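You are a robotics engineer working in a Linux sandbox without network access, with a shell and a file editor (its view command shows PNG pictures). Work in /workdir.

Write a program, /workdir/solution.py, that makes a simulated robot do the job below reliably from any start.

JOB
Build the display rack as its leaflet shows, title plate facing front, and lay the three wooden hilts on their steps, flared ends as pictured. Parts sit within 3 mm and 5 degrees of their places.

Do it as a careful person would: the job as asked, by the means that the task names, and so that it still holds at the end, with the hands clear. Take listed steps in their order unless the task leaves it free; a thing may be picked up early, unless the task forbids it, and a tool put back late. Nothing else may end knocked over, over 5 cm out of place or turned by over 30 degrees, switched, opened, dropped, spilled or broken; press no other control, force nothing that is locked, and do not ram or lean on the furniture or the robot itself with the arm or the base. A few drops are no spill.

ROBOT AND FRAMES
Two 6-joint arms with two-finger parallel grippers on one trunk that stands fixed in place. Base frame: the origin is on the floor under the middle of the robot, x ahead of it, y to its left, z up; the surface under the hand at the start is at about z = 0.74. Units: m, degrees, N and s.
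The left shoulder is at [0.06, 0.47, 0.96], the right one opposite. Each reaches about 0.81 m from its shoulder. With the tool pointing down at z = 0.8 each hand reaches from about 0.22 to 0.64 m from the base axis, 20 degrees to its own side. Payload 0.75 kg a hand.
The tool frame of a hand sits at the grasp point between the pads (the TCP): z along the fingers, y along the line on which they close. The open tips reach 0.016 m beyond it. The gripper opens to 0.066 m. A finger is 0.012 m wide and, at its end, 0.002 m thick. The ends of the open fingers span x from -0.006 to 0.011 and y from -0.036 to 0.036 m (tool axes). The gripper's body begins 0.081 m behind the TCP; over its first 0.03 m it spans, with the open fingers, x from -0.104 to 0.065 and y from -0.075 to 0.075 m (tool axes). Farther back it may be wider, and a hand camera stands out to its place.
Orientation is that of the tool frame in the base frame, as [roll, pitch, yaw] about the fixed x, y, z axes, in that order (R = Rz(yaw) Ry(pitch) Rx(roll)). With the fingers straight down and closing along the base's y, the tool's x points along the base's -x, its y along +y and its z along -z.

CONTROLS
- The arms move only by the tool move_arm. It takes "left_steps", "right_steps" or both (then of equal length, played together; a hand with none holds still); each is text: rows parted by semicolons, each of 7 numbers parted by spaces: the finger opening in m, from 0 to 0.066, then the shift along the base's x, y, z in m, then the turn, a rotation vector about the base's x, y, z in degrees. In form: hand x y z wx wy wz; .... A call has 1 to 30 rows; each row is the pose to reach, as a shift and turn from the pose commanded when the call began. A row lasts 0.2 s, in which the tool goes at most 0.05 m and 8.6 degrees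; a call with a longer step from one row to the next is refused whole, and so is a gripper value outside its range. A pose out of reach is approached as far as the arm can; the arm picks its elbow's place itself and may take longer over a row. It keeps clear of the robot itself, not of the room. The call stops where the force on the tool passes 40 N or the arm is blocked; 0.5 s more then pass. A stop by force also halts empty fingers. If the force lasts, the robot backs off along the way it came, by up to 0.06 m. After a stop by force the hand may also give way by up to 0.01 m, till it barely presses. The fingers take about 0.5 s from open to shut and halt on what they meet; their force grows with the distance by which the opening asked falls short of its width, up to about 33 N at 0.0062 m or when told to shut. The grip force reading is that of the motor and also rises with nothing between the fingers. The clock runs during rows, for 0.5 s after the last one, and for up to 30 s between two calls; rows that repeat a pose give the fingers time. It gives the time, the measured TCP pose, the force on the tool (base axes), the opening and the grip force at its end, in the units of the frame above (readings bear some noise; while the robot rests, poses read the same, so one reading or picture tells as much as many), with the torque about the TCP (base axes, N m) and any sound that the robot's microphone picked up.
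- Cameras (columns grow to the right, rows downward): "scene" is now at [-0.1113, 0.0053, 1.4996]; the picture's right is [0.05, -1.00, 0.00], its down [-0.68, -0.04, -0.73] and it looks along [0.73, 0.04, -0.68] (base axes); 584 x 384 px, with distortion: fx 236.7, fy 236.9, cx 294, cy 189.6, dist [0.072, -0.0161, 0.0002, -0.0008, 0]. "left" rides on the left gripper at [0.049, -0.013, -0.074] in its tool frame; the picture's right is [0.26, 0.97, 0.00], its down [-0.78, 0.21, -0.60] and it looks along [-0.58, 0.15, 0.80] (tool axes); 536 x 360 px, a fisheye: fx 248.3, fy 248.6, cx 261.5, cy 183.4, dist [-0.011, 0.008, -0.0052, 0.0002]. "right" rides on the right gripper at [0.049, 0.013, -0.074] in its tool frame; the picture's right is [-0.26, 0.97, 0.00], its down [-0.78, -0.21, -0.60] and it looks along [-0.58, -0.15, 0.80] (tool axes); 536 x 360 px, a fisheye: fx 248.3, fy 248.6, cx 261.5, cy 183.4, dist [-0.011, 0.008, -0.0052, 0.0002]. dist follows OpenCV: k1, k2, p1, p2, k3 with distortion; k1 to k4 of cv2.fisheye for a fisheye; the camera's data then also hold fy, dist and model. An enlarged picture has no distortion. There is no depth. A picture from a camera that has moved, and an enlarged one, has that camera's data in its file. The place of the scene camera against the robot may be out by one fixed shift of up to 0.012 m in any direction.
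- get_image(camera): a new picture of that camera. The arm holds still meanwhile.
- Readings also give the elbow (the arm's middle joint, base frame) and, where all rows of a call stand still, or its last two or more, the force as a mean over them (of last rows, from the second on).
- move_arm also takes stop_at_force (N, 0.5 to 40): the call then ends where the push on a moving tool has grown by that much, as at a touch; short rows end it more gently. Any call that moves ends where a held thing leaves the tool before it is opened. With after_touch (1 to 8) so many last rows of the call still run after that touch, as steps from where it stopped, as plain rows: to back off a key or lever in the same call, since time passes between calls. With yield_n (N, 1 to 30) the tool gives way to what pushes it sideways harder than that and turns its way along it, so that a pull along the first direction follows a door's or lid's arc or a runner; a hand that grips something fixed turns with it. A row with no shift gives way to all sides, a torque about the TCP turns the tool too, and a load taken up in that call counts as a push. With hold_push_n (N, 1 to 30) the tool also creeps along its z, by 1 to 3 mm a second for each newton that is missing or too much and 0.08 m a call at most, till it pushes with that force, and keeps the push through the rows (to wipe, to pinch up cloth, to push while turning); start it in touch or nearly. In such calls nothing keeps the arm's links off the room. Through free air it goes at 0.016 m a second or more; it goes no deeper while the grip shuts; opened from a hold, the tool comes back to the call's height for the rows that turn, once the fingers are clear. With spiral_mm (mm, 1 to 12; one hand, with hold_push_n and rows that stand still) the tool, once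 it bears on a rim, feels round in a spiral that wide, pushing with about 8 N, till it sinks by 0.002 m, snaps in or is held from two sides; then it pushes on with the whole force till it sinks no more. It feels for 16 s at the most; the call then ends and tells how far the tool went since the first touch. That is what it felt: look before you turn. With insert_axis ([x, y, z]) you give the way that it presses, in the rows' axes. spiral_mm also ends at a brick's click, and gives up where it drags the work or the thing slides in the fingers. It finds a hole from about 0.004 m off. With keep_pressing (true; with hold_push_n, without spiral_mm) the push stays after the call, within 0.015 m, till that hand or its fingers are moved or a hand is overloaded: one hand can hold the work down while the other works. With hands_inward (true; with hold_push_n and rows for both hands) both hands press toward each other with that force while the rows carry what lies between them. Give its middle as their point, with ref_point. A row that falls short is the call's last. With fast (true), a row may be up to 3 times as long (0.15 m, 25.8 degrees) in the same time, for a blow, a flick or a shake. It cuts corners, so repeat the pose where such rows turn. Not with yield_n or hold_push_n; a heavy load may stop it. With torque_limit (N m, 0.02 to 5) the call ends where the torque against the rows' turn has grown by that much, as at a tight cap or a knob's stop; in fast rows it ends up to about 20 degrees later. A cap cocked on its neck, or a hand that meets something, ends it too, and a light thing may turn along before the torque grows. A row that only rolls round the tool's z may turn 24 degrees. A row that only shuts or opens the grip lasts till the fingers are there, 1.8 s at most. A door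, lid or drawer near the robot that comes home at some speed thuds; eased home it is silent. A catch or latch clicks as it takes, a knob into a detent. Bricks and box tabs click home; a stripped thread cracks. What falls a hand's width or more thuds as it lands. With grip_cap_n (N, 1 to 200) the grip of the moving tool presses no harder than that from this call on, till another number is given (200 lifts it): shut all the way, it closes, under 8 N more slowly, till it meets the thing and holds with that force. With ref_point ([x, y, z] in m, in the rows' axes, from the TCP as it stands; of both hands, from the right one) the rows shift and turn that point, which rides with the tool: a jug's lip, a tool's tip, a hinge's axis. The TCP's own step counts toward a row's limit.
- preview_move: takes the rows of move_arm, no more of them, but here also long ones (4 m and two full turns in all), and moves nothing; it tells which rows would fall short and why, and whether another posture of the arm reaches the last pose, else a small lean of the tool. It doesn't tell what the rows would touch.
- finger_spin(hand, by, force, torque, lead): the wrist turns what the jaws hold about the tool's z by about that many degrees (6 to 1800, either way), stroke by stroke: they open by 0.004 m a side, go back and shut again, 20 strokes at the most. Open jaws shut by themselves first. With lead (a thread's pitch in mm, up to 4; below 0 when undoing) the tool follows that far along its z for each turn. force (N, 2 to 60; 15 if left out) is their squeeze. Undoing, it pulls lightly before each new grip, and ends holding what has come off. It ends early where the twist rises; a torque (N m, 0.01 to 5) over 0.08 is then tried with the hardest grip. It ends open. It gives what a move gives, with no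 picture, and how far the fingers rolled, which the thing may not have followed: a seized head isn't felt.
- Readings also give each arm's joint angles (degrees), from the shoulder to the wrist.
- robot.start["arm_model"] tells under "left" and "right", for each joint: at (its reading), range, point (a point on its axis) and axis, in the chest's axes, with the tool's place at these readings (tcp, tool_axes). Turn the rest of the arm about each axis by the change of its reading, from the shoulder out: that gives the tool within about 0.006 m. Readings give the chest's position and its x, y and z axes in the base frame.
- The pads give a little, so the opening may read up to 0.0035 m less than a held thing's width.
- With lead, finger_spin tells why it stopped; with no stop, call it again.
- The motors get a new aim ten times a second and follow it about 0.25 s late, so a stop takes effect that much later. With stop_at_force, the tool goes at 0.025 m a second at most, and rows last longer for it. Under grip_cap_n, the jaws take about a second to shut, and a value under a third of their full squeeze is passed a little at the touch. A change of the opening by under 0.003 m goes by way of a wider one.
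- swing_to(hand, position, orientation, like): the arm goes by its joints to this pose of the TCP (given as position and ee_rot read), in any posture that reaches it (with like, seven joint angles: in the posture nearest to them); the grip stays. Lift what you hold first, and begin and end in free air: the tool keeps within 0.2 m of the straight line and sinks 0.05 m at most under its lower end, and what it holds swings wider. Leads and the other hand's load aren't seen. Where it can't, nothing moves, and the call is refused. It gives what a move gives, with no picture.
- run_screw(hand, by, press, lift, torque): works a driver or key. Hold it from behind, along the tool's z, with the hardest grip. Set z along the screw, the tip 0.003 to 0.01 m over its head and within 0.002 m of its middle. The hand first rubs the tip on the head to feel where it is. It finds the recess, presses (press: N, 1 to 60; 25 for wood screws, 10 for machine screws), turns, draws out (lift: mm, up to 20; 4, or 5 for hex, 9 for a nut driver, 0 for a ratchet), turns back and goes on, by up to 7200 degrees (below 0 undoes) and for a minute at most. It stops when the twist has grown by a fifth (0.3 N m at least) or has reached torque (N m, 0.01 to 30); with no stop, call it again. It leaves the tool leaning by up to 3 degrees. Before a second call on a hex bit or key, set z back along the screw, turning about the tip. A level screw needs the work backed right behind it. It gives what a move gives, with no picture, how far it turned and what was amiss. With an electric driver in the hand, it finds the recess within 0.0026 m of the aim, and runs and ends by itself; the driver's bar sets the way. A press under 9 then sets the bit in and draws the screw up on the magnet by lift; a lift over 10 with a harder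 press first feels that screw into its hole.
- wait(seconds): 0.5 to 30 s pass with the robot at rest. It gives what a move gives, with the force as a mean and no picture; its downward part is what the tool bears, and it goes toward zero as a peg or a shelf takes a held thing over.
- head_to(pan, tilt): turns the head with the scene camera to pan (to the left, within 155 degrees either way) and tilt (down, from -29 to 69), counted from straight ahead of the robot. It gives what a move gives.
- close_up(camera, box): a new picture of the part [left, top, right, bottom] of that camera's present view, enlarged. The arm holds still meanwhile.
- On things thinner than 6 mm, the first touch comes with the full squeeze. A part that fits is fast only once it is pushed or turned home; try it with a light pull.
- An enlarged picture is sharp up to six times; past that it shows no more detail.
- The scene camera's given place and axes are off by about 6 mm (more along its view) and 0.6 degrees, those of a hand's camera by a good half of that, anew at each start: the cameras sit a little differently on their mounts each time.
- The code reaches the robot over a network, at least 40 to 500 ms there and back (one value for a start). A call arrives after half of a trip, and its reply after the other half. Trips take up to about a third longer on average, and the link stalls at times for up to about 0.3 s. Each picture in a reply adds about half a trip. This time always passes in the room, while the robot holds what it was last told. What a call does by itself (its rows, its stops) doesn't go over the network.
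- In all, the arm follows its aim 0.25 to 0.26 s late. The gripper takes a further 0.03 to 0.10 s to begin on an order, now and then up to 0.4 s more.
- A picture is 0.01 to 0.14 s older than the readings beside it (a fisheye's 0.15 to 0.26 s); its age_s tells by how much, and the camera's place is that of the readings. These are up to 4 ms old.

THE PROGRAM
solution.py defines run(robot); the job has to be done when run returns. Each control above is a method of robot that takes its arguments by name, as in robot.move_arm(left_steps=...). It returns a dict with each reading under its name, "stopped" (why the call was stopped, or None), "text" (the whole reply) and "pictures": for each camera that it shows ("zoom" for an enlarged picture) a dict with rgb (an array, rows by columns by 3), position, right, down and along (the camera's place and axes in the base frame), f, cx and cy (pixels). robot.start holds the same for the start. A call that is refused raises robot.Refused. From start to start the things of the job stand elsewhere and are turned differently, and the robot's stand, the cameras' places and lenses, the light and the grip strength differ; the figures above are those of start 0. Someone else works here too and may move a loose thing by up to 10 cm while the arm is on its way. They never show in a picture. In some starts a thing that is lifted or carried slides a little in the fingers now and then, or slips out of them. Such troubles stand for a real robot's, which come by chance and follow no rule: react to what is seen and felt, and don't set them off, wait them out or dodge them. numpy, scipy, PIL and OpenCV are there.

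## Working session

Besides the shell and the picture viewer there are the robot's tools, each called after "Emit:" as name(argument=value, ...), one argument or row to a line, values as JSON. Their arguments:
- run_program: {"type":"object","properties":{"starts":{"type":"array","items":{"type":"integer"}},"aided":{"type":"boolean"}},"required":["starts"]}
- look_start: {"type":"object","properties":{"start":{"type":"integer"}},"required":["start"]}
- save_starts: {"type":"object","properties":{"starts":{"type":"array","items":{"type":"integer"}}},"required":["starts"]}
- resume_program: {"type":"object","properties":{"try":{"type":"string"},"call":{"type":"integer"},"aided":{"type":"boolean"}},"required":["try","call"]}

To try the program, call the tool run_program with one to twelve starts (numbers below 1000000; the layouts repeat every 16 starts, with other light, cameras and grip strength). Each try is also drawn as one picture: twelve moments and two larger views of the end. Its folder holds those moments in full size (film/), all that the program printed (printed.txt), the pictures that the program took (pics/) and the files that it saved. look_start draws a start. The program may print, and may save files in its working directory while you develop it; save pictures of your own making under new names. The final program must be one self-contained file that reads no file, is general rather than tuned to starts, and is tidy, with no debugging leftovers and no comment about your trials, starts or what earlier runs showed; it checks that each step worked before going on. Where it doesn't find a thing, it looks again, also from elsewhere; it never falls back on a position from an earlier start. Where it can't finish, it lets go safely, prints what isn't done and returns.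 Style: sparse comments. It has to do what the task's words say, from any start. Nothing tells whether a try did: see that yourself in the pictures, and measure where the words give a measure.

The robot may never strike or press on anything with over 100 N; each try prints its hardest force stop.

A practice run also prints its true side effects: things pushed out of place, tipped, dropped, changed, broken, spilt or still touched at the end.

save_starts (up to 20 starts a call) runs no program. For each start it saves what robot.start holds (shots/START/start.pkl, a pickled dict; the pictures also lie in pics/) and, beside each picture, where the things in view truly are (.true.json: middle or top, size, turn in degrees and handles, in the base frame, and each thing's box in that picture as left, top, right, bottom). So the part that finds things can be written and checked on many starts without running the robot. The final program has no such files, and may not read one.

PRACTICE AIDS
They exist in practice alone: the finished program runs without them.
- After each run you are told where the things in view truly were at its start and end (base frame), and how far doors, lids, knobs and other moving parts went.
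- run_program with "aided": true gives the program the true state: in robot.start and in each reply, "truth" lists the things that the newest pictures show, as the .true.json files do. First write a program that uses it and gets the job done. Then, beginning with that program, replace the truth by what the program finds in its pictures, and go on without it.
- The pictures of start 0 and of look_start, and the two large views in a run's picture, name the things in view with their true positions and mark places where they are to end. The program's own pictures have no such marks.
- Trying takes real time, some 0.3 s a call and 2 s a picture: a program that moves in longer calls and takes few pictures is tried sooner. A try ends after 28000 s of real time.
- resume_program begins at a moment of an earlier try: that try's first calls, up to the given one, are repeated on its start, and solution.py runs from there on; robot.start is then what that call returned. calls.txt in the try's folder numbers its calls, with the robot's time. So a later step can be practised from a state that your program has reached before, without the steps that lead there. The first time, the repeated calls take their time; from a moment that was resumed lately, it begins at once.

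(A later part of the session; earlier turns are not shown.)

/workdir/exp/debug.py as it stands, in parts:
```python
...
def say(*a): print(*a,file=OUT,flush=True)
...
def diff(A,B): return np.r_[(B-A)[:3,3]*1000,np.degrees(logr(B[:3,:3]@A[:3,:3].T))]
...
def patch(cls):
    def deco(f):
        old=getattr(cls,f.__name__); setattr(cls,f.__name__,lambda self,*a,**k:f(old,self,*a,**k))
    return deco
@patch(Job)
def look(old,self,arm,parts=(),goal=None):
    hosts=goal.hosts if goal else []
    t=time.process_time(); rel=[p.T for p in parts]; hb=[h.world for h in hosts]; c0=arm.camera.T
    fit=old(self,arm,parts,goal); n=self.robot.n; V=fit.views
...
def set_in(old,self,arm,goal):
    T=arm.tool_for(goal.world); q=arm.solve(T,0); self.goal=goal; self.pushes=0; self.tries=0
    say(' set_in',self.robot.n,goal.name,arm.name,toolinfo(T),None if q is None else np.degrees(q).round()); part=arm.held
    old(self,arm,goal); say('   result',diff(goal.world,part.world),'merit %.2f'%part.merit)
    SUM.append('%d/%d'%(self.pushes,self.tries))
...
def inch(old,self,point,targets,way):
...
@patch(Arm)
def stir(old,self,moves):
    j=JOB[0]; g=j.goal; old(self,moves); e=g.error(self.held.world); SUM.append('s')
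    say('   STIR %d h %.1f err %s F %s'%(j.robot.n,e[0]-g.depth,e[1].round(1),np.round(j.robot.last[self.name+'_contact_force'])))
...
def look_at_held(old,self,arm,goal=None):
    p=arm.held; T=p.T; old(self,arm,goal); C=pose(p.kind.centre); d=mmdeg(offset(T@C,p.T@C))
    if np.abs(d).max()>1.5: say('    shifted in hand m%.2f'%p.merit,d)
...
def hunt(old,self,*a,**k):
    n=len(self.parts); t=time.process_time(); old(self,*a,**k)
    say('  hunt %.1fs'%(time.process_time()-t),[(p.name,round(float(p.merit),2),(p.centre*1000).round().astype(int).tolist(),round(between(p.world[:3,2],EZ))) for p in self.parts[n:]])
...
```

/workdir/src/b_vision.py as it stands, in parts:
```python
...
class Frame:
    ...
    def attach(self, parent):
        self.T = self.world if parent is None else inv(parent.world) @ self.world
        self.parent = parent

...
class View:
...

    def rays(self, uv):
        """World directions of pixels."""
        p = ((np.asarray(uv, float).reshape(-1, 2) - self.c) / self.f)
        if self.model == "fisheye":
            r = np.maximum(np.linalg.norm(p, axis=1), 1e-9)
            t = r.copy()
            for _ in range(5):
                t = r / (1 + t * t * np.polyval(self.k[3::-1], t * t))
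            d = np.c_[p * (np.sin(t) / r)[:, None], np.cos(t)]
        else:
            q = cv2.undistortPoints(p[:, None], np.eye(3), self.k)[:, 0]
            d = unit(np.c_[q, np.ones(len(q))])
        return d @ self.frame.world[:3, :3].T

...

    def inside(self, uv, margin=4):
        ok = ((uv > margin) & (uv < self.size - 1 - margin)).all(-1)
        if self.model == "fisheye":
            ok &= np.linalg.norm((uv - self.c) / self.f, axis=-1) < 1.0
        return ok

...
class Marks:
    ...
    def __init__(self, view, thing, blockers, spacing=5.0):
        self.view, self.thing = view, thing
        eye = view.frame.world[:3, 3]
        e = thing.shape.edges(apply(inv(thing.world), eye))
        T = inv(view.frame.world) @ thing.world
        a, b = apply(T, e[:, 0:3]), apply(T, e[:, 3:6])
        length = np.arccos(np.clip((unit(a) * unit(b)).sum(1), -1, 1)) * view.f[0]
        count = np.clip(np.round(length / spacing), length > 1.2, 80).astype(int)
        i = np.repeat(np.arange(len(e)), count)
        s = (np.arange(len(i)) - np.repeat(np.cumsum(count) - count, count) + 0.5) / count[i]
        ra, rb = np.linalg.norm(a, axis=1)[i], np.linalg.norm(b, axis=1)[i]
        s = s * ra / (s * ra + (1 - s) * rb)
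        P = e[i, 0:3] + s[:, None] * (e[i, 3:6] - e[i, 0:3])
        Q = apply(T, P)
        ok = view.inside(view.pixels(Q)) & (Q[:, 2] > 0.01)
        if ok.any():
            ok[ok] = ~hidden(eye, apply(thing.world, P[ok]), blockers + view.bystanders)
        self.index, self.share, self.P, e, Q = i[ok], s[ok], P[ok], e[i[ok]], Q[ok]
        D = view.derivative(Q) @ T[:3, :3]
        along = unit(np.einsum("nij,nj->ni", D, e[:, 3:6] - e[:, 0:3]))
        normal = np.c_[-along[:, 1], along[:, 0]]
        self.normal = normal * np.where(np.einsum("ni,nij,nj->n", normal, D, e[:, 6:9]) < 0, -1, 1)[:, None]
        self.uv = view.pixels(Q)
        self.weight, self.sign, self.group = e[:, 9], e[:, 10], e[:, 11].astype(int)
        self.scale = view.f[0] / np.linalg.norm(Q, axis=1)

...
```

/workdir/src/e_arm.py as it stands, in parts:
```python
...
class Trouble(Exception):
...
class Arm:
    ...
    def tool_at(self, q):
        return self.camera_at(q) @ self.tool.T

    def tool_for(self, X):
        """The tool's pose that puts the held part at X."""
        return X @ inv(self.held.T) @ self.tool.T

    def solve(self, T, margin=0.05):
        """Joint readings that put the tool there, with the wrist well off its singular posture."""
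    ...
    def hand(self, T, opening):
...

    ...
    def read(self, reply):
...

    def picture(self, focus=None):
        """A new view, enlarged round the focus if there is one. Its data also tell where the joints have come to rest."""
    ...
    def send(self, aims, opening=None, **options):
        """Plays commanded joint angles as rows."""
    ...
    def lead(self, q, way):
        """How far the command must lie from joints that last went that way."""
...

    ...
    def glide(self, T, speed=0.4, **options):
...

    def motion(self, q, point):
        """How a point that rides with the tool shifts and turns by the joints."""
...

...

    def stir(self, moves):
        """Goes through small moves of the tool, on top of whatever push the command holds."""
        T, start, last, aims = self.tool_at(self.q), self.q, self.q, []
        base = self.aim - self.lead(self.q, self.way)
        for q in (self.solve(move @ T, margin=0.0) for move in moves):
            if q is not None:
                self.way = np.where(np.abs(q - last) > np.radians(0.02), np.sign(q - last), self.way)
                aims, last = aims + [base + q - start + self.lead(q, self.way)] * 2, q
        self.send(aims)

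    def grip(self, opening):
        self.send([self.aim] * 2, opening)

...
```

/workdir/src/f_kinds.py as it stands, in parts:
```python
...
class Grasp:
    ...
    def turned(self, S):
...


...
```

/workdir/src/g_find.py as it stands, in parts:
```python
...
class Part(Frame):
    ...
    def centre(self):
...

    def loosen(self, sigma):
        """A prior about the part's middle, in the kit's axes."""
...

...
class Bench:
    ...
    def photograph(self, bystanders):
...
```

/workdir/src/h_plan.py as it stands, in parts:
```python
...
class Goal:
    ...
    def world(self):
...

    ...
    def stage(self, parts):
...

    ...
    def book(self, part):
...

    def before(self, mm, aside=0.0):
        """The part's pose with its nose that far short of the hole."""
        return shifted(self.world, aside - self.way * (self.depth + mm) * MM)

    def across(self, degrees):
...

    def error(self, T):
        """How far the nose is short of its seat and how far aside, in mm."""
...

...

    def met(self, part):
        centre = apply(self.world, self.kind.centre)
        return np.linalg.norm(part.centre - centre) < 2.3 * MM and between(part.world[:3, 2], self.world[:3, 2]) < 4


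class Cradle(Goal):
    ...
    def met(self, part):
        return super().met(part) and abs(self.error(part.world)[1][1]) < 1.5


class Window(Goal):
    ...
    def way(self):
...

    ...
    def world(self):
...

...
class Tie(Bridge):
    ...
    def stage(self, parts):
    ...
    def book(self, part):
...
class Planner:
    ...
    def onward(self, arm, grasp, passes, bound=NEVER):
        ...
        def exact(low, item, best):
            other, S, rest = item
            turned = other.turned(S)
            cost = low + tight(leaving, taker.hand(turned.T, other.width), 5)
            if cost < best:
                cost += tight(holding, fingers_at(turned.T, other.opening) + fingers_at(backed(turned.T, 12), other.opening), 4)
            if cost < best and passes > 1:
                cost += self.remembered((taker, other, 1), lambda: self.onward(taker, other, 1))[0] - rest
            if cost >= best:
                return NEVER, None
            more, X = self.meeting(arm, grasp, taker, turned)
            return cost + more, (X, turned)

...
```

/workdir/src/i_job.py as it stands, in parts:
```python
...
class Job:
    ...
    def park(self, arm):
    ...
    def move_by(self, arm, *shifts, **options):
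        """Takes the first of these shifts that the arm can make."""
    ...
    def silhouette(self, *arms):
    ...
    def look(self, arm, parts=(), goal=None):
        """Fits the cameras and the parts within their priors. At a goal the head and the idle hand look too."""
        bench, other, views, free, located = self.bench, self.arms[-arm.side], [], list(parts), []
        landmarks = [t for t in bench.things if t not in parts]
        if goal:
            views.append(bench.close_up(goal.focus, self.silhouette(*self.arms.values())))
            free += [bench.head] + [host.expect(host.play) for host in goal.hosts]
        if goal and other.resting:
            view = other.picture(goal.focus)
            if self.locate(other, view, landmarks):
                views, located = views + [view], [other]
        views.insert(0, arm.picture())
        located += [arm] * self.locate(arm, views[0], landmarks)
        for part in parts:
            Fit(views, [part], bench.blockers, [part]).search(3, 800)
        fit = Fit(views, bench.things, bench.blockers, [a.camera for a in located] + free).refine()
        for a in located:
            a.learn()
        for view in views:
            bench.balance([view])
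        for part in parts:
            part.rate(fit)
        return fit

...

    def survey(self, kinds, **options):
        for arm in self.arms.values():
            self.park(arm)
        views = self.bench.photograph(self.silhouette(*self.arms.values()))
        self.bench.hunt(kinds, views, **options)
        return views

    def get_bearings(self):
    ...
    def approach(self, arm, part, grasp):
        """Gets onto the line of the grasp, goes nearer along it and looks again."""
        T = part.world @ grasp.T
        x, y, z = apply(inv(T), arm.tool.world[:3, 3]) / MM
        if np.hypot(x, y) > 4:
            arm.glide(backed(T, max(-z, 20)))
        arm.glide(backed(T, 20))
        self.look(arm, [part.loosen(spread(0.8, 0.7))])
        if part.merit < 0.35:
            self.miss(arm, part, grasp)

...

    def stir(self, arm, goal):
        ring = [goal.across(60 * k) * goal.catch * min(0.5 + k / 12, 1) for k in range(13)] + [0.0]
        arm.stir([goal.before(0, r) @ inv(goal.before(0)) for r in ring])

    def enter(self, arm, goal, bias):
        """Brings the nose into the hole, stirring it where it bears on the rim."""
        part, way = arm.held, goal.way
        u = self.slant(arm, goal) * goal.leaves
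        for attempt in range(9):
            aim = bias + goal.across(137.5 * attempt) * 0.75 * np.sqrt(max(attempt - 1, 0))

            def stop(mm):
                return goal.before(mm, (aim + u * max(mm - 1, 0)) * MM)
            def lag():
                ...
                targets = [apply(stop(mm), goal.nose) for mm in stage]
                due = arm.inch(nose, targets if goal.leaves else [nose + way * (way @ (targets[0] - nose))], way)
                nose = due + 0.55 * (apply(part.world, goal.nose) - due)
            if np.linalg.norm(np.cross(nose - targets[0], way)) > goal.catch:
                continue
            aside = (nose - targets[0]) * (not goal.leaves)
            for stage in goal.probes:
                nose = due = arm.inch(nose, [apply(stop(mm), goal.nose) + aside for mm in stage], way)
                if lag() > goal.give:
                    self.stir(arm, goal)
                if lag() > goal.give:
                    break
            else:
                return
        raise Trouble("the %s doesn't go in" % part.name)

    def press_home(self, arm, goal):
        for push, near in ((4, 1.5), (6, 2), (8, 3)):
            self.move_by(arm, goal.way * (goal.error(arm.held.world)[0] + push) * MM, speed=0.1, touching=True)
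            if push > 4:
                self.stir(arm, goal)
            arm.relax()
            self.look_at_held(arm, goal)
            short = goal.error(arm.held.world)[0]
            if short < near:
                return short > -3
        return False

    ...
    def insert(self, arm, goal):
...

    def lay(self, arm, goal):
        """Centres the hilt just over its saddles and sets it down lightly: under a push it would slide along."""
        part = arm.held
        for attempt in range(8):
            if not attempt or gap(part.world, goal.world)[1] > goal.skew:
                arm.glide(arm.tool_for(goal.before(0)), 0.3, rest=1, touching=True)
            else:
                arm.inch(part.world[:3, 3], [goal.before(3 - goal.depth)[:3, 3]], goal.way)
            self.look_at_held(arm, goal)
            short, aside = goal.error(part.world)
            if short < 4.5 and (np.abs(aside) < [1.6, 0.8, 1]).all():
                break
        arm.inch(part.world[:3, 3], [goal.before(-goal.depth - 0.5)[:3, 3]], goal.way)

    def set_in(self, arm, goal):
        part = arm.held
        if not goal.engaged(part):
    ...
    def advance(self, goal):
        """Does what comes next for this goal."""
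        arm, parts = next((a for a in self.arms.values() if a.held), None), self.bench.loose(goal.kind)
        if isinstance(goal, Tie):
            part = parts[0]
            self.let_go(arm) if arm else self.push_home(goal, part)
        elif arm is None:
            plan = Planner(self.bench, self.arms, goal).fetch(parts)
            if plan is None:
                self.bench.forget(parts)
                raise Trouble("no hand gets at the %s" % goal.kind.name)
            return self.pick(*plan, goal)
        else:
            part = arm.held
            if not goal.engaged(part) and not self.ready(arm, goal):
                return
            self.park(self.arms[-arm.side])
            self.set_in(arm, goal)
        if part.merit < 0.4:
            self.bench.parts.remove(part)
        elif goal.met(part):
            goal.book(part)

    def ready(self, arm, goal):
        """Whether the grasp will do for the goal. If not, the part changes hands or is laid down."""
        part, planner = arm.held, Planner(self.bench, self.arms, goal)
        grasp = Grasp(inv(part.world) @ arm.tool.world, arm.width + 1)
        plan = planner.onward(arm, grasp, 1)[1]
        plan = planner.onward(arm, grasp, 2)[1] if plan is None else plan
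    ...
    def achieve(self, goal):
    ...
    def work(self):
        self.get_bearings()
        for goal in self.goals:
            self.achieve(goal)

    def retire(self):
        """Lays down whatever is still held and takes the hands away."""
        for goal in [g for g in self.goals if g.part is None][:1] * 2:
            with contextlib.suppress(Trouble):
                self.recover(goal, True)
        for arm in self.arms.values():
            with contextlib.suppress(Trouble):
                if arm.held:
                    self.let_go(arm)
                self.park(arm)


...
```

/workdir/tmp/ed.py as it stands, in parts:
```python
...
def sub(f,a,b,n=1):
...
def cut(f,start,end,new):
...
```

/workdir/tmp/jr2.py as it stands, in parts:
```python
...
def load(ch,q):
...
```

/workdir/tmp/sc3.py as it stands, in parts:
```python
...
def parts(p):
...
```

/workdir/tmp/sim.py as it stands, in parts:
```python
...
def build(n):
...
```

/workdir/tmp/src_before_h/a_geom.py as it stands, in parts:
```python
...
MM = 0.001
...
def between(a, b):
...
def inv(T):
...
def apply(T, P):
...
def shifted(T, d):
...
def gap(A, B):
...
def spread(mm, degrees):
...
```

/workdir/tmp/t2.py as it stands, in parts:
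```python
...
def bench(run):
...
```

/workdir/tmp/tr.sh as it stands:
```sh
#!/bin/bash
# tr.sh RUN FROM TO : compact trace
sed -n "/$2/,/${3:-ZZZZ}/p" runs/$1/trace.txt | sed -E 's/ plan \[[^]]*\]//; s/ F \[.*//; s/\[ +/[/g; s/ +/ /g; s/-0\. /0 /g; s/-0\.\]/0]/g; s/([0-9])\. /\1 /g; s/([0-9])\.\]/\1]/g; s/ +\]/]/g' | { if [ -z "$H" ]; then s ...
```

```bash
cd /workdir; F='s/ cam \[[^]]*\]//; s/ q[0-9./ ]+\|/ |/'; W=200 tmp/tr.sh 027_start43 '===== left saddle of step 1' '===== red hilt' | sed -E "$F"; W=200 tmp/tr.sh 027_start47 '===== right saddle of step 3' '===== right saddle of step 2' | sed -E "$F"
```

```text
===== left saddle of step 1 606
-- state 606 left saddle of step 1 t=1072
 look 608 l | saddle m0.79 0.79/75 [0.2 0.9 0.1 -0.2 -0.5 -0.1]
 look 610 l | saddle m0.63 0.63/91 [0.2 -0.7 -0.8 0.2 0.2 1]
 close_on 610 left saddle tilt 30 az 73 camz -1.0 at [0 0 10] w 42 centre [-62.1 473.2 -4.1]
 closed 614 width 41.2 off [1.84 -0.49 -0.16 0.05 0.08 -0.21]
 look 617 l | saddle m0.71 0.71/98 [0.2 -0.4 -0.6 -0.7 -0.2 0.3]
-- state 617 left saddle of step 1 t=1096
 hand_over 617 [-138 -45 140] tilt 67 az -111 camz -0.7
 look 620 l | saddle m0.41 0.41/99 [0.2 0.4 0 0 -0.1 0]
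 look 622 r | saddle m0.74 0.74/68 [-0.5 -0.5 -1.6 -0.1 0.1 -0.7]
 look 624 r | saddle m0.80 0.80/84 [0.4 -0.3 0.4 0.5 0 -0.3]
 close_on 624 right saddle tilt 67 az 110 camz -0.5 at [0 0 5] w 16 centre [-137.2 -49.4 142.4]
 closed 628 width 15.2 off [-0.31 0.04 -1.78 -0.13 -0.05 -0.17]
 look 634 r | saddle m0.73 0.73/84 [-0.7 -0.4 0.6 0.6 -0.9 -0.2]
-- state 634 left saddle of step 1 t=1139
 hand_over 634 [-137 -56 131] tilt 40 az 117 camz -1.0
 look 636 r | saddle m0.58 0.58/84 [0.2 0 0.3 0.2 -0.1 -0.2]
 look 639 l | saddle m0.37 0.37/45 [1 0.2 -0.7 -0.2 0.5 0.3]
 look 641 l | saddle m0.44 0.44/55 [0.2 0.5 0.2 -0.4 0.4 -0.1]
 close_on 641 left saddle tilt 43 az -112 camz -0.9 at [14 0 7] w 16 centre [-135.9 -55.1 142.2]
 closed 645 width 14.8 off [0.35 1.95 -1.71 0.16 0.02 0.34]
 look 651 l | saddle m0.58 0.58/88 [-0.8 0.6 1 -0.1 0.6 0]
-- state 651 left saddle of step 1 t=1176
 hand_over 651 [-137 -51 137] tilt 57 az -109 camz -0.8
 look 653 l | saddle m0.60 0.60/87 [0.1 0 0.1 0.2 -0.1 0.4]
 look 656 r | saddle m0.44 0.44/71 [1.2 -1.3 0.8 0.5 0.1 -0.5]
 look 658 r | saddle m0.51 0.51/98 [0.7 1.4 -0.5 -0.5 -0.3 0]
 close_on 658 right saddle tilt 58 az 109 camz -0.9 at [-14 0 7] w 16 centre [-136 -48.2 138.3]
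 closed 662 width 14.8 off [0.89 1.09 -0.21 0.31 -0.28 0.17]
 look 668 r | saddle m0.49 0.49/88 [-1.4 -1.3 -0.5 0.3 0.5 -2.4]
 shifted in hand m0.49 [-1.4 -1.3 -0.5 0.3 0.5 -2.4]
-- state 668 left saddle of step 1 t=1221
 hand_over 668 [-134 -54 130] tilt 33 az 102 camz -1.0
 look 670 r | saddle m0.82 0.82/87 [0 1 -0.3 0.1 -0.4 2.1]
 shifted in hand m0.82 [0 1 -0.3 0.1 -0.4 2.1]
 look 673 l | saddle m0.78 0.78/49 [0.7 -0.6 1.9 0.2 0.2 -0.3]
 look 675 l | saddle m0.75 0.75/63 [0.2 0.1 0.6 0 0.3 0.4]
 close_on 675 left saddle tilt 29 az -101 camz -1.0 at [14 0 7] w 16 centre [-133 -49.1 141.3]
 closed 679 width 15.0 off [0.46 0.06 0.97 -0.05 -0.01 0.05]
 look 685 l | saddle m0.69 0.69/88 [-0.2 -0.1 0.9 -0.2 0.9 0.4]
-- state 685 left saddle of step 1 t=1255
 set_in 685 left saddle of step 1 left tilt 14 az 0 camz -0.9 [43 36 86 -9 50 -125]
 look 690 l | saddle m0.64 0.63/93 0.00/0 0.66/59 [-0.2 0 0.4 0.7 0.6 -0.2]
 look 695 l | saddle m0.68 0.63/90 0.00/0 0.75/54 [0.2 0.1 0 -0.3 -0.2 -0.5]
 inch 696 h 4.5->3.8 aim [-0.4 -0.7 0] err [-0.7 -0.7 0] rot [-0.3 -0.1 -1.2]
 inch 697 h 2.0->1.7 aim [-0.1 -0.2 0] err [-1.4 -1.2 0] rot [-0.2 0 -1.2]
 look 702 l | saddle m0.67 0.61/90 0.00/0 0.76/57 [-0.1 0 -0.1 -0.1 0.4 -0.2]
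 inch 703 h 4.5->2.4 aim [-0.4 -0.7 0] err [-1.8 0.6 0] rot [0.1 0.5 -0.1]
 inch 704 h 2.0->1.6 aim [-0.1 -0.2 0] err [0.6 0.8 0] rot [-0.2 0.3 0.1]
 PUSH 705 h -4.5->0.5 aim [0 0 0] err [1.6 -0.5 0] rot [-0.5 -0.1 -0.2]
 STIR 706 h -4.7 err [0.7 -0.6 0]
 look 711 l | saddle m0.70 0.64/108 0.00/0 0.83/44 [-0.2 -0.2 -0.2 0.1 0.5 0.3]
 home 711 True [0 -0.46 0.45 -0.07 -0.01 -0.26] w 15.0
 look 717 l | saddle m0.76 0.72/64 0.76/16 0.79/78 [0.1 0 -0.1 -0.2 0.4 0.2]
 result [0.09 -0.5 0.42 -0.08 0.35 0.07] merit 0.76
===== title plate 717
-- state 717 title plate t=1310
 look 720 l | title plate m0.74 0.83/64 [0.6 -0.2 -0.4 -0.8 -1.7 0]
 look 722 l | title plate m0.78 0.78/80 [-0.4 0 -0.4 0 0.6 0.3]
 close_on 722 left title plate tilt 16 az -86 camz -0.9 at [0 0 20] w 2.9 centre [-152.7 -0.2 14.8]
 closed 726 width 2.3 off [0.06 0.09 -0.6 0.07 -0.09 0]
 TROUBLE 728 the title plate slipped out [28.9, 0.0]
 search 729 title plate
 hunt 0.1s [('title plate', 0.87, [-153, 1, 15], 0)]
-- state 737 title plate t=1346
 look 740 l | title plate m0.83 0.83/66 [0.5 -0.7 0.1 -1.4 -1.9 0.4]
 look 742 l | title plate m0.80 0.80/81 [0.1 0.4 0 -0.1 0.1 0.2]
 close_on 742 left title plate tilt 17 az -83 camz -0.9 at [0 0 20] w 2.9 centre [-152.6 0.7 15.5]
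 closed 746 width 1.9 off [-0.02 -1.18 0.49 -0.25 0.14 0.24]
 look 749 l | title plate m0.67 0.76/64 [0.3 -1.5 0.3 1.2 -1.2 0]
 shifted in hand m0.70 [0.3 -1.7 0.1 4.5 -1.6 -0.4]
-- state 749 title plate t=1369
 set_in 749 title plate left tilt 20 az -94 camz -0.9 [41 41 81 25 47 122]
 look 753 l | title plate m0.81 0.83/68 0.86/56 0.73/52 [0.1 0.1 1.4 -2.3 0.1 0.5]
 shifted in hand m0.81 [0.1 0.1 1.4 -2.3 0.1 0.5]
 look 758 l | title plate m0.77 0.73/65 0.90/51 0.69/52 [-0.3 -0.1 -0.2 0 0.8 0]
 inch 759 h 4.5->3.2 aim [0 -0.8 0] err [1.3 -1.5 0] rot [0.3 1.3 0.2]
 inch 760 h 2.0->0.8 aim [0 -0.2 0] err [0.2 -0.9 0] rot [0.4 1.4 0.4]
 PUSH 761 h -4.5->-3.7 aim [0 0 0] err [0 -1.1 0] rot [0.4 1.3 0.6]
 look 766 l | title plate m0.71 0.89/46 0.79/25 0.65/30 [0 0.2 -0.1 0.2 -0.1 0.1]
 home 766 True [-0.04 -0.09 0.27 0.57 1.04 0.35] w 1.9
 look 772 l | title plate m0.83 0.90/66 0.83/60 0.72/52 [-0.3 0 -0.2 -0.3 -1.7 -0.1]
 result [0.03 -0.17 0.06 0.28 -0.68 0.31] merit 0.83
===== cream hilt 772
-- state 772 cream hilt t=1394
 look 777 r | cream hilt m0.72 0.72/131 [-0.1 0.7 0 0.1 0.4 3.1]
 look 779 r | cream hilt m0.75 0.75/147 [0 -0.3 0.2 0 0 0]
 close_on 779 right cream hilt tilt 30 az 84 camz -1.0 at [0 -5 -6] w 33 centre [-46.4 -310.2 21.9]
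 closed 783 width 28.9 off [-0.47 0.28 -0.57 0.08 0.14 0.01]
 TROUBLE 786 the right arm was stopped: stopped in row 5 (right hand): the held thing left the tool; the commande [0.0, 12.2]
 search 787 cream hilt
 hunt 17.0s [('cream hilt', 0.6, [-42, -310, 16], 89)]
-- state 795 cream hilt t=1435
 look 798 r | cream hilt m0.71 0.71/133 [-5.7 -4.5 -2.3 -1.2 0.7 2.2]
 look 801 r | cream hilt m0.72 0.72/148 [0 0 0.2 0.1 0.2 0]
 close_on 801 right cream hilt tilt 30 az 86 camz -1.0 at [5 0 -6] w 33 centre [-46.3 -307.5 21.9]
 closed 805 width 29.2 off [-0.18 1.23 -0.82 0.11 0.17 0.22]
 look 808 r | cream hilt m0.70 0.70/128 [-0.2 0.3 -0.3 0 -0.2 -0.2]
-- state 808 cream hilt t=1478
 set_in 808 cream hilt right tilt 33 az 66 camz -0.9 [50 53 56 12 39 129]
 look 812 r | cream hilt m0.53 0.58/129 0.59/89 0.33/65 [0.3 0.5 0.1 0.8 0 -0.3]
 look 816 r | cream hilt m0.59 0.69/129 0.60/87 0.49/62 [-0.2 -0.2 0.1 -0.2 0.1 0.1]
 PUSH 817 h -6.0->-7.7 aim [0 0 0] err [-0.3 -2.2 0] rot [-0.4 -0.5 0.2]
 look 820 r | cream hilt m0.62 0.72/129 0.64/87 0.50/65 [0 -0.3 0.1 -0.1 0 0]
 PUSH 821 h -9.5->-9.2 aim [0 0 0] err [-0.3 -2 0] rot [-0.3 -0.6 0.1]
 look 827 r | cream hilt m0.71 0.79/147 0.68/71 0.60/87 [0.1 0.4 -1.9 0.2 -0.2 -0.1]
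 result [-0.12 -0.21 0.18 -0.12 -0.56 -0.04] merit 0.71
===== red hilt 827
===== right saddle of step 3 400
-- state 400 right saddle of step 3 t=721
 look 403 l | saddle m0.50 0.50/72 [0.9 -2 -0.2 -0.3 0.1 0]
 hunt 4.6s [('saddle', 0.77, [-41, 454, -4], 93)]
 NOT AS EXPECTED 0.5020452507758685
-- state 403 right saddle of step 3 t=739
 look 406 l | saddle m0.09 0.21/48 [6.4 -7.5 1.1 -2.6 -2.5 -3.2]
 hunt 8.0s [('saddle', 0.67, [-27, 446, -4], 90)]
 NOT AS EXPECTED 0.08886381162997876
-- state 406 right saddle of step 3 t=760
 look 409 l | saddle m0.48 0.48/80 [-0.2 -2.2 -0.5 0.2 0.4 0.3]
 hunt 17.1s []
 look 411 l | saddle m0.46 0.46/93 [-0.1 0.7 -0.1 -0.1 0.1 -0.8]
 close_on 411 left saddle tilt 15 az 44 camz -0.9 at [18 -4 10] w 20.2 centre [-26.9 445.5 -3]
 closed 415 width 18.7 off [0.53 -0.29 -0.68 0.03 0.07 0.02]
 look 418 l | saddle m0.76 0.76/66 [0 0.6 0.4 -0.3 0.5 -0.1]
-- state 418 right saddle of step 3 t=809
 hand_over 418 [-137 -19 131] tilt 48 az -127 camz -0.6
 look 420 l | saddle m0.81 0.81/66 [0.2 1.7 0.4 -0.1 0.4 -2.1]
 shifted in hand m0.81 [0.2 1.7 0.4 -0.1 0.4 -2.1]
 look 422 r | saddle m0.73 0.73/56 [1.2 1.4 -1 0.6 0.2 -0.5]
 look 425 r | saddle m0.75 0.75/68 [0.7 -0.1 -0.8 0.6 -0.2 -0.3]
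 close_on 425 right saddle tilt 50 az 114 camz -0.7 at [-14 0 7] w 16 centre [-140.5 -22.8 131.1]
 closed 429 width 15.0 off [0.68 0.31 -0.92 0.13 -0.04 -0.08]
 look 434 r | saddle m0.66 0.66/94 [-0.8 -0.5 0.2 0.1 -0.6 -1.5]
-- state 434 right saddle of step 3 t=843
 set_in 434 right saddle of step 3 right tilt 45 az 1 camz -1.0 [49 46 66 -46 47 -105]
 look 439 r | saddle m0.77 0.74/95 0.00/0 0.81/56 [-0.5 -0.1 0.5 -0.4 0.3 -0.1]
 look 444 r | saddle m0.75 0.73/94 0.00/0 0.77/55 [0.2 0.1 0 0.1 -0.3 0.1]
 inch 445 h 4.5->4.0 aim [-0.4 0.7 0] err [1 0.2 0] rot [-0.4 -0.8 0.6]
 inch 446 h 2.0->0.6 aim [-0.1 0.2 0] err [-0.3 -0.9 0] rot [-0.5 -0.6 0.5]
 PUSH 447 h -4.5->-4.4 aim [0 0 0] err [0.2 -0.9 0] rot [-0.4 -0.9 0.4]
 look 452 r | saddle m0.74 0.77/90 0.00/0 0.70/40 [0.1 0.1 -0.3 -0.1 0.1 0]
 home 452 True [0.34 -0.22 1.42 -0.65 -2.33 0.67] w 14.9
 look 458 r | saddle m0.87 0.85/66 0.00/0 0.89/70 [-0.9 0 -2.3 1.2 2 -1.1]
 result [-0.16 -0.05 -0.06 0.61 -0.12 -0.06] merit 0.87
===== right saddle of step 2 458
```

```bash
cd /workdir; sed -n 30,120p tmp/sim.py; cat tmp/t6.py | head -30; ./py - <<'E'
import json
d=json.load(open('/workdir/shots/9/pics/000_scene.true.json')); d=d['things'] if isinstance(d,dict) else d
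for t in d: print({k:v for k,v in t.items() if k!='box'})
E
rm -f tmp/a.png; ./py tmp/v.py 2.5 1 shots/9/pics/000_scene.png
```

```text
Arm.play=lambda s,q:(np.zeros(6),np.full(6,1e-9))
class F: views=[None]
def look(self,arm,parts=(),goal=None):
    r=getattr(self.robot,'r',self.robot); r.t+=0.5; r.looks+=1
    for p in parts:
        p.merit=0.8
        if getattr(p,'placed',0): continue
        g=getattr(self,'seating',None)
        if g is not None and g.firm and p.parent is not None and g.error(p.world)[0]<0: p.T=inv(p.parent.world)@shifted(p.world,g.way*g.error(p.world)[0]*MM)
    return F
if os.environ.get('SMOKE'):
    real=Job.look; fake=look; SEEN={}
    def get_image(s,camera):
        p=dict(s.start['pictures'][camera]); T=s.ch[camera].fk(s.q[camera])@nominal_mount(1 if camera=='left' else -1)
        p.update(position=T[:3,3],right=T[:3,0],down=T[:3,1],along=T[:3,2]); return {'pictures':{camera:p},'text':''}
    def close_up(s,camera,box):
        p=s.start['pictures']['scene'] if camera=='scene' else get_image(s,camera)['pictures'][camera]; k=584/(box[2]-box[0])
        return {'pictures':{'zoom':dict(**{a:p[a] for a in('position','right','down','along')},rgb=p['rgb'],f=p['f']*k,cx=(p['cx']-box[0])*k,cy=(p['cy']-box[1])*k)},'text':''}
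    Fake.get_image=get_image; Fake.close_up=close_up
    def look(self,arm,parts=(),goal=None):
        b=self.bench
        key=(goal and goal.name,len(parts))
        if key not in SEEN:
            fr=b.things+[b.head,arm.camera,arm.tool]; keep=[f.T for f in fr]; e=arm.error,arm.doubt,arm.q
            SEEN[key]=real(self,arm,parts,goal)
            for f,T in zip(fr,keep): f.T=T
            arm.error,arm.doubt,arm.q=e
        fake(self,arm,parts,goal); return SEEN[key]
Job.look=look
def search(s,k):
    p=PUT.pop(); LINE.append('PUT %s'%(p.centre*1000).round()); s.bench.parts.append(Part(k,shifted(p.world,-EZ*(p.shape.points@p.world[2,:3]+p.world[2,3]).min()),FLAT))
PUT=[]; _put=Job.put_down
def put(s,arm,g): p=arm.held; _put(s,arm,g); search(s,p.kind) if not PUT.append(p) else 0
Job.put_down=put
Job.search=search
_close=Job.close_on
def close_on(self,arm,part,grasp):
    getattr(self.robot,'r',self.robot).catch[arm.name]=(grasp.width-1)*MM; _close(self,arm,part,grasp)
    LINE.append('%s[%s w%.0f p%s]'%(arm.name[0].upper(),toolinfo(arm.tool.world),grasp.width,(apply(grasp.T,[0.003,0,0.013])*1000).round().astype(int)))
Job.close_on=close_on
_set=Job.set_in
def set_in(self,arm,goal):
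    g=Grasp(inv(arm.held.world)@arm.tool.world,arm.width+1); T=goal.world@g.T; q=arm.solve(T,0)
    LINE.append('-> %s bend %.2f wrist %.2f room %.1f'%(toolinfo(T),q[2]-.2,q[4],self.obstacles(arm).clearance(arm.hand(T,g.opening-4))*1000))
    self.seating=goal; _set(self,arm,goal); self.seating=None
Job.set_in=set_in
if os.environ.get('SMOKE'):
    os.makedirs('tmp/smoke',exist_ok=True); os.chdir('tmp/smoke'); exec(open('/workdir/exp/debug.py').read())
def build(n):
    r=Fake(n); r.Refused=KeyError; r=Wrap(r) if os.environ.get('SMOKE') else r; j=Job(r); tr=truth(n); U=min([t['centre'] for t in tr if t['name']=='stepped upright'],key=lambda c:c[1]); O=np.array([U[0]-0.0575,U[1]-0.215,0.752])
    K={k.name:k for k in j.bench.kinds}
    def add(name,R,c): k=K[name]; j.bench.parts.append(Part(k,pose(c-R@k.centre,R),FLAT))
    for t in tr:
        c=np.array(t['centre'])-O; n=t['name']; R=rot(EZ,t['yaw']+90)
        if n=='stepped upright': add('upright',np.eye(3),c)
        if n=='hilt saddle': add('saddle',R@rot(EX if t['tilt']>80 else EY,t['tilt']),c)
        if n=='locking peg': add('peg',R,c)
        if n=='oak tie rail': add('rail',rot(EZ,t['yaw']),c)
        if 'wooden hilt' in n: add(n.replace('wooden ',''),rot(EZ,t['yaw'])@rot(EY,90),c)
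    for k in j.bench.kinds:
        if j.bench.missing(k) and k.homes: j.bench.parts.append(Part(k,k.homes[0],FLAT))
    for a in j.arms.values(): a.follow([a.rest])
    for a in j.arms.values(): a.base=pose(-O); a.place(a.q); a.overlook(np.array([10,-40*a.side,80])*MM); a.follow([a.rest])
    p=r.start['pictures']['scene']; j.bench.head=Frame(pose(-O)@camera_pose(p)); j.bench.whole=View(p,j.bench.head)
    return j
if __name__=='__main__':
  for n in map(int,sys.argv[1:]):
    j=build(n); print('== layout',n)
    for g in j.goals:
        LINE=[]; t=time.time(); t0=j.robot.t
        try: j.achieve(g)
        except Trouble as e: print('FAILED',e,LINE); break
        if g.name==os.environ.get('STOP'): j.goals[:]=j.goals[:j.goals.index(g)+1]
        print('%-16s %4.1fs %3.0f'%(g.name.replace(' of step','')[:16],time.time()-t,j.robot.t-t0),' '.join(LINE),flush=True)
    print('sim',j.robot.t,'calls',j.robot.calls,'looks',j.robot.looks)
import sys; sys.argv=sys.argv[:1]
exec(open('/workdir/tmp/sim.py').read().split("if __name__")[0])
for n in range(16):
    j=build(n); sh={s:apply(a.base,a.chain.shoulder) for s,a in j.arms.items()}
    print('layout',n,'shoulders',(sh[1]*1000).round(),(sh[-1]*1000).round())
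    for p in j.bench.parts:
        if p.name in('saddle','peg','rail') or 'hilt' in p.name and gap(p.world,min(p.kind.homes,key=lambda H:gap(H,p.world)[0]))[0]>0.01:
            d=min(np.linalg.norm((p.centre-s)[:2]) for s in sh.values()); tilt=between(p.world[:3,2],EZ)
            if tilt>10 or d>0.58 or d<0.27 or p.name=='rail': print('    ',p.name,(p.centre*1000).round(),'dist %.2f'%d,'tilt %.0f'%tilt,'yaw %.0f'%np.degrees(np.arctan2(p.world[1,0],p.world[0,0])))
{'name': 'stepped upright', 'centre': [0.663, 0.175, 0.805], 'size': [0.019, 0.15, 0.105], 'yaw': -90.0, 'tilt': 0, 'foot_top_z': [0.753, 0.858]}
{'name': 'stepped upright', 'centre': [0.663, 0.245, 0.805], 'size': [0.019, 0.15, 0.105], 'yaw': -90.0, 'tilt': 0, 'foot_top_z': [0.753, 0.858]}
{'name': 'oak tie rail', 'centre': [0.79, -0.409, 0.759], 'size': [0.232, 0.024, 0.014], 'yaw': -77.0, 'tilt': 0, 'foot_top_z': [0.752, 0.766]}
{'name': 'locking peg', 'centre': [0.468, 0.267, 0.782], 'size': [0.021, 0.021, 0.06], 'yaw': 71.0, 'tilt': 0, 'foot_top_z': [0.752, 0.812]}
{'name': 'locking peg', 'centre': [0.492, 0.16, 0.782], 'size': [0.021, 0.021, 0.06], 'yaw': -173.0, 'tilt': 0, 'foot_top_z': [0.752, 0.812]}
{'name': 'hilt saddle', 'centre': [0.656, 0.421, 0.748], 'size': [0.016, 0.042, 0.031], 'yaw': 91.0, 'tilt': 90, 'foot_top_z': [0.74, 0.756]}
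{'name': 'hilt saddle', 'centre': [0.585, 0.409, 0.748], 'size': [0.016, 0.042, 0.031], 'yaw': -114.0, 'tilt': 90, 'foot_top_z': [0.74, 0.756]}
{'name': 'hilt saddle', 'centre': [0.465, 0.08, 0.767], 'size': [0.016, 0.042, 0.031], 'yaw': 2.0, 'tilt': 0, 'foot_top_z': [0.752, 0.783]}
{'name': 'hilt saddle', 'centre': [0.45, 0.028, 0.767], 'size': [0.016, 0.042, 0.031], 'yaw': 110.0, 'tilt': 0, 'foot_top_z': [0.752, 0.783]}
{'name': 'hilt saddle', 'centre': [0.454, 0.143, 0.768], 'size': [0.016, 0.042, 0.031], 'yaw': 9.0, 'tilt': 3, 'foot_top_z': [0.751, 0.784]}
{'name': 'hilt saddle', 'centre': [0.779, 0.294, 0.767], 'size': [0.016, 0.042, 0.031], 'yaw': -138.0, 'tilt': 0, 'foot_top_z': [0.752, 0.783]}
{'name': 'brass title plate', 'centre': [0.453, -0.04, 0.767], 'size': [0.08, 0.003, 0.03], 'yaw': -90.0, 'tilt': 0, 'foot_top_z': [0.752, 0.782]}
{'name': 'cream wooden hilt', 'centre': [0.558, -0.35, 0.774], 'size': [0.21, 0.038, 0.038], 'yaw': -90.0, 'tilt': 0, 'foot_top_z': [0.755, 0.793]}
{'name': 'red wooden hilt', 'centre': [0.633, -0.35, 0.774], 'size': [0.21, 0.038, 0.038], 'yaw': -90.0, 'tilt': 0, 'foot_top_z': [0.755, 0.793]}
{'name': 'brown wooden hilt', 'centre': [0.483, -0.35, 0.774], 'size': [0.21, 0.038, 0.038], 'yaw': -90.0, 'tilt': 0, 'foot_top_z': [0.755, 0.793]}
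{'name': 'walnut plinth', 'centre': [0.605, -0.04, 0.761], 'size': [0.3, 0.195, 0.019], 'yaw': -90.0, 'tilt': 0, 'foot_top_z': [0.752, 0.771]}
```

View /workdir/tmp/a.png

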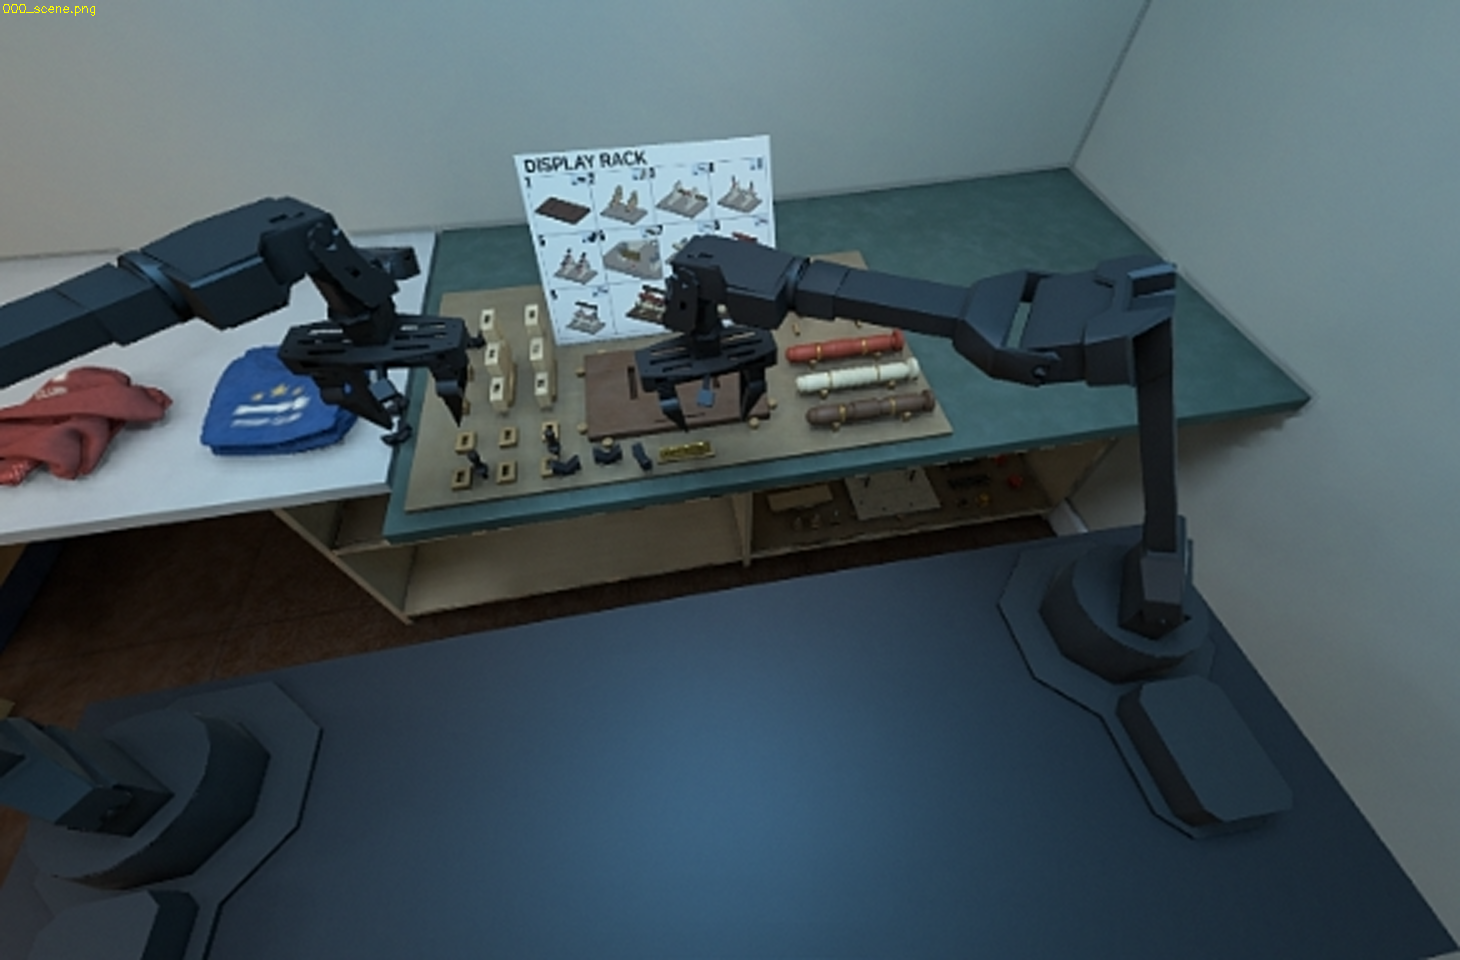

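```bash
cd /workdir; cat > tmp/t9.py <<'E'
import sys; sys.argv=sys.argv[:1]
exec(open('/workdir/tmp/sim.py').read().split("if __name__")[0])
j=build(9)
for p in j.bench.parts:
    if p.name=='rail': p.T=p.kind.homes[0]
    if p.name=='saddle' and p.centre[0]>0.15: p.T=shifted(p.T,[-0.14,0.03,0])
    if p.name=='saddle' and p.centre[1]>0.455: p.T=shifted(p.T,[-0.14,0,0])
for g in j.goals:
    LINE=[]; t=time.time(); t0=j.robot.t
    try: j.achieve(g)
    except Trouble as e: print('FAILED',e,LINE); break
    print('%-16s %4.1fs %3.0f'%(g.name.replace(' of step','')[:16],time.time()-t,j.robot.t-t0),' '.join(LINE),flush=True)
E
timeout 570 ./py tmp/t9.py 2>&1 | cut -c1-330
```

```text
right upright     9.1s  79 L[tilt 45 az    0 camz -0.2 w19 p[43  0 69]] R[tilt 18 az   50 camz -0.9 w19 p[-49   0  14]] -> tilt 45 az   -0 camz -1.0 bend 1.15 wrist 0.61 room 8.8
left upright      2.9s  43 L[tilt 60 az    0 camz 0.1 w19 p[-14   0  24]] -> tilt 60 az   -0 camz 0.1 bend 0.66 wrist 0.78 room 14.3
rail: no hand gets at the rail
Traceback (most recent call last):
  File "/workdir/tmp/t9.py", line 10, in <module>
    try: j.achieve(g)
         ~~~~~~~~~^^^
  File "i_job.py", line 510, in achieve
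  File "<string>", line 60, in search
IndexError: pop from empty list
```

```bash
cd /workdir; cp -r src tmp/src_before_i; cat tmp/ed.py 2>/dev/null || cat ed.py; cat > tmp/e.py <<'E'
from ed import *
cut('e_arm','    def stir(self, moves):','    def grip(self, opening):','''    def stir(self, point, due, way, moves):
        """Goes through small moves round the place where a blocked point is due, and back to the last command.

        The joints give alike, so the command leads each by its share of the load. Else the point would drift aside.
        """
        load, depth = way @ self.motion(self.q, point)[:3], way @ (due - point)
        T, push = shifted(self.tool_at(self.q), due - point - depth * way), depth * load / (load @ load)
        sense, last, aims = self.way, self.q, []
        for q in (self.solve(move @ T, margin=0.0) for move in moves):
            if q is not None:
                sense = np.where(np.abs(q - last) > np.radians(0.02), np.sign(q - last), sense)
                aims, last = aims + [q + push + self.lead(q, sense)] * 2, q
        self.send(aims + [self.aim])

''')
cut('i_job','    def stir(self, arm, goal):','    def enter(','''    def stir(self, arm, goal, due):
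        ring = [goal.across(60 * k) * goal.catch * (0.4 + k / 14) for k in range(13)]
        moves = [goal.before(0, r) @ inv(goal.before(0)) for r in ring]
        arm.stir(apply(arm.held.world, goal.nose), due, goal.way, moves)

''')
sub('i_job','''                if lag() > goal.give:
                    self.stir(arm, goal)
''','''                if lag() > goal.give:
                    self.stir(arm, goal, due)
''')
sub('i_job','''            self.move_by(arm, goal.way * (goal.error(arm.held.world)[0] + push) * MM, speed=0.1, touching=True)
            if push > 4:
                self.stir(arm, goal)
''','''            shift = goal.way * (goal.error(arm.held.world)[0] + push) * MM
            due = apply(arm.held.world, goal.nose) + shift
            self.move_by(arm, shift, speed=0.1, touching=True)
            if push > 4:
                self.stir(arm, goal, due)
''')
cut('i_job','    def lay(self, arm, goal):','    def set_in(','''    def lay(self, arm, goal):
        """Centres the hilt and lowers it till it all but lies in its saddles: under a push it would slide along."""
        part = arm.held
        for attempt in range(10):
            if not attempt or gap(part.world, goal.world)[1] > goal.skew:
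                arm.glide(arm.tool_for(goal.before(0)), 0.3, rest=1, touching=True)
            else:
                arm.inch(part.world[:3, 3], [goal.before(2 - goal.depth)[:3, 3]], goal.way)
            self.look_at_held(arm, goal)
            short, aside = goal.error(part.world)
            if short < 3 and (np.abs(aside) < [2, 0.9, 1]).all():
                return
        if short > 6:
            raise Trouble("the %s doesn't come down on its saddles" % part.name)

''')
sub('h_plan','[1][1]) < 1.5','[1][1]) < 1.6')
sub('h_plan','taker.hand(turned.T, other.width), 5)','taker.hand(turned.T, other.width), 6.5)')
sub('i_job','''        T = part.world @ grasp.T
        arm.grip(0)
''','''        T = part.world @ grasp.T
        if gap(arm.tool.world, T)[0] > 1.5 * MM:
            arm.inch(arm.tool.world[:3, 3], [T[:3, 3]], T[:3, 2])
        arm.grip(0)
''')
sub('i_job','views.insert(0, arm.picture())','views.insert(0, arm.picture(goal.focus if goal and arm.resting else None))')
sub('i_job','''    def survey(self, kinds, **options):
        for arm in self.arms.values():
            self.park(arm)
        views = self.bench.photograph(self.silhouette(*self.arms.values()))
        self.bench.hunt(kinds, views, **options)
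        return views
''','''    def stand_back(self):
        for arm in self.arms.values():
            self.park(arm)

    def inspect(self, goal, part):
        """Looks at a part near its seat with the hands out of the way."""
        self.stand_back()
        self.look(self.arms[1], [part.loosen(spread(3, 3))], goal)

    def survey(self, kinds):
        self.stand_back()
        views = self.bench.photograph(self.silhouette(*self.arms.values()))
        self.bench.hunt(kinds, views)
        return views
''')
sub('i_job','''        if part.merit < 0.4:
            self.bench.parts.remove(part)
        elif goal.met(part):
            goal.book(part)
''','''        if part.merit < 0.4:
            self.inspect(goal, part)
        self.judge(goal, part)

    def judge(self, goal, part, slack=0.0):
        if part.merit < 0.4:
            self.bench.parts.remove(part)
        elif goal.met(part, slack):
            goal.book(part)
''')
sub('i_job','''        for goal in self.goals:
            self.achieve(goal)
''','''        for goal in self.goals:
            self.achieve(goal)
        for goal in self.goals:
            if isinstance(goal, Cradle):
                self.review(goal)

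    def review(self, goal):
        """Sees that a part is still in its place, and puts it back if it isn't."""
        part = goal.reopen()
        self.inspect(goal, part)
        self.judge(goal, part, 0.7)
        if not goal.part:
            self.achieve(goal)
''')
sub('h_plan','''    def before(self, mm, aside=0.0):
        """The part's pose''','''    def reopen(self):
        part, self.part = self.part, None
        part.placed = False
        part.attach(None)
        return part

    def before(self, mm, aside=0.0):
        """The part's pose''')
sub('h_plan','''    def met(self, part):
        centre = apply(self.world, self.kind.centre)
        return np.linalg.norm(part.centre - centre) < 2.3 * MM and between(part.world[:3, 2], self.world[:3, 2]) < 4
''','''    def met(self, part, slack):
        distance = np.linalg.norm(part.centre - apply(self.world, self.kind.centre))
        return distance < (2.3 + slack) * MM and between(part.world[:3, 2], self.world[:3, 2]) < 4
''')
sub('h_plan','''    def met(self, part):
        return super().met(part) and abs(self.error(part.world)[1][1]) < 1.6
''','''    def met(self, part, slack):
        return super().met(part, slack) and abs(self.error(part.world)[1][1]) < 1.6 + slack
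''')
sub('h_plan','''    def met(self, part):
        return False''','''    def met(self, part, slack):
        return False''')
sub('h_plan','''    def met(self, part):
        return self.stage([part]) is self and abs(self.short(part)) < 0.7 * MM''','''    def met(self, part, slack):
        return self.stage([part]) is self and abs(self.short(part)) < (0.7 + slack) * MM''')
cut('b_vision','    def rays(self, uv):','    def inside(','')
sub('b_vision','self.index, self.share, self.P, e, Q = i[ok], s[ok], P[ok], e[i[ok]], Q[ok]','self.P, e, Q = P[ok], e[i[ok]], Q[ok]')
s=open('/workdir/exp/debug.py').read()
s=s.replace("def stir(old,self,moves):\n    j=JOB[0]; g=j.goal; old(self,moves)","def stir(old,self,*a):\n    j=JOB[0]; g=j.goal; old(self,*a)")
s=s.replace("@patch(Job)\ndef put_down","@patch(Job)\ndef inspect(old,self,goal,part): say(' inspect',self.robot.n,goal.name); old(self,goal,part); say('   result',diff(goal.world,part.world),'merit %.2f'%part.merit)\n@patch(Job)\ndef put_down")
open('/workdir/exp/debug.py','w').write(s)
E
./py tmp/e.py; grep -n "\.index\|\.share\|\.rays\|on_plane" src/*.py | head
```

```text
def path(f): return '/workdir/'+f if '/' in f or '.' in f else '/workdir/src/%s.py'%f
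def sub(f,a,b,n=1):
    p=path(f); s=open(p).read()
    assert s.count(a)>=1,('missing',f,a[:60])
    assert n!=1 or s.count(a)==1,('twice',f,a[:60])
    open(p,'w').write(s.replace(a,b))
def cut(f,start,end,new):
    p=path(f); s=open(p).read(); i=s.index(start); j=s.index(end,i+1) if end else len(s)
    open(p,'w').write(s[:i]+new+s[j:])
```

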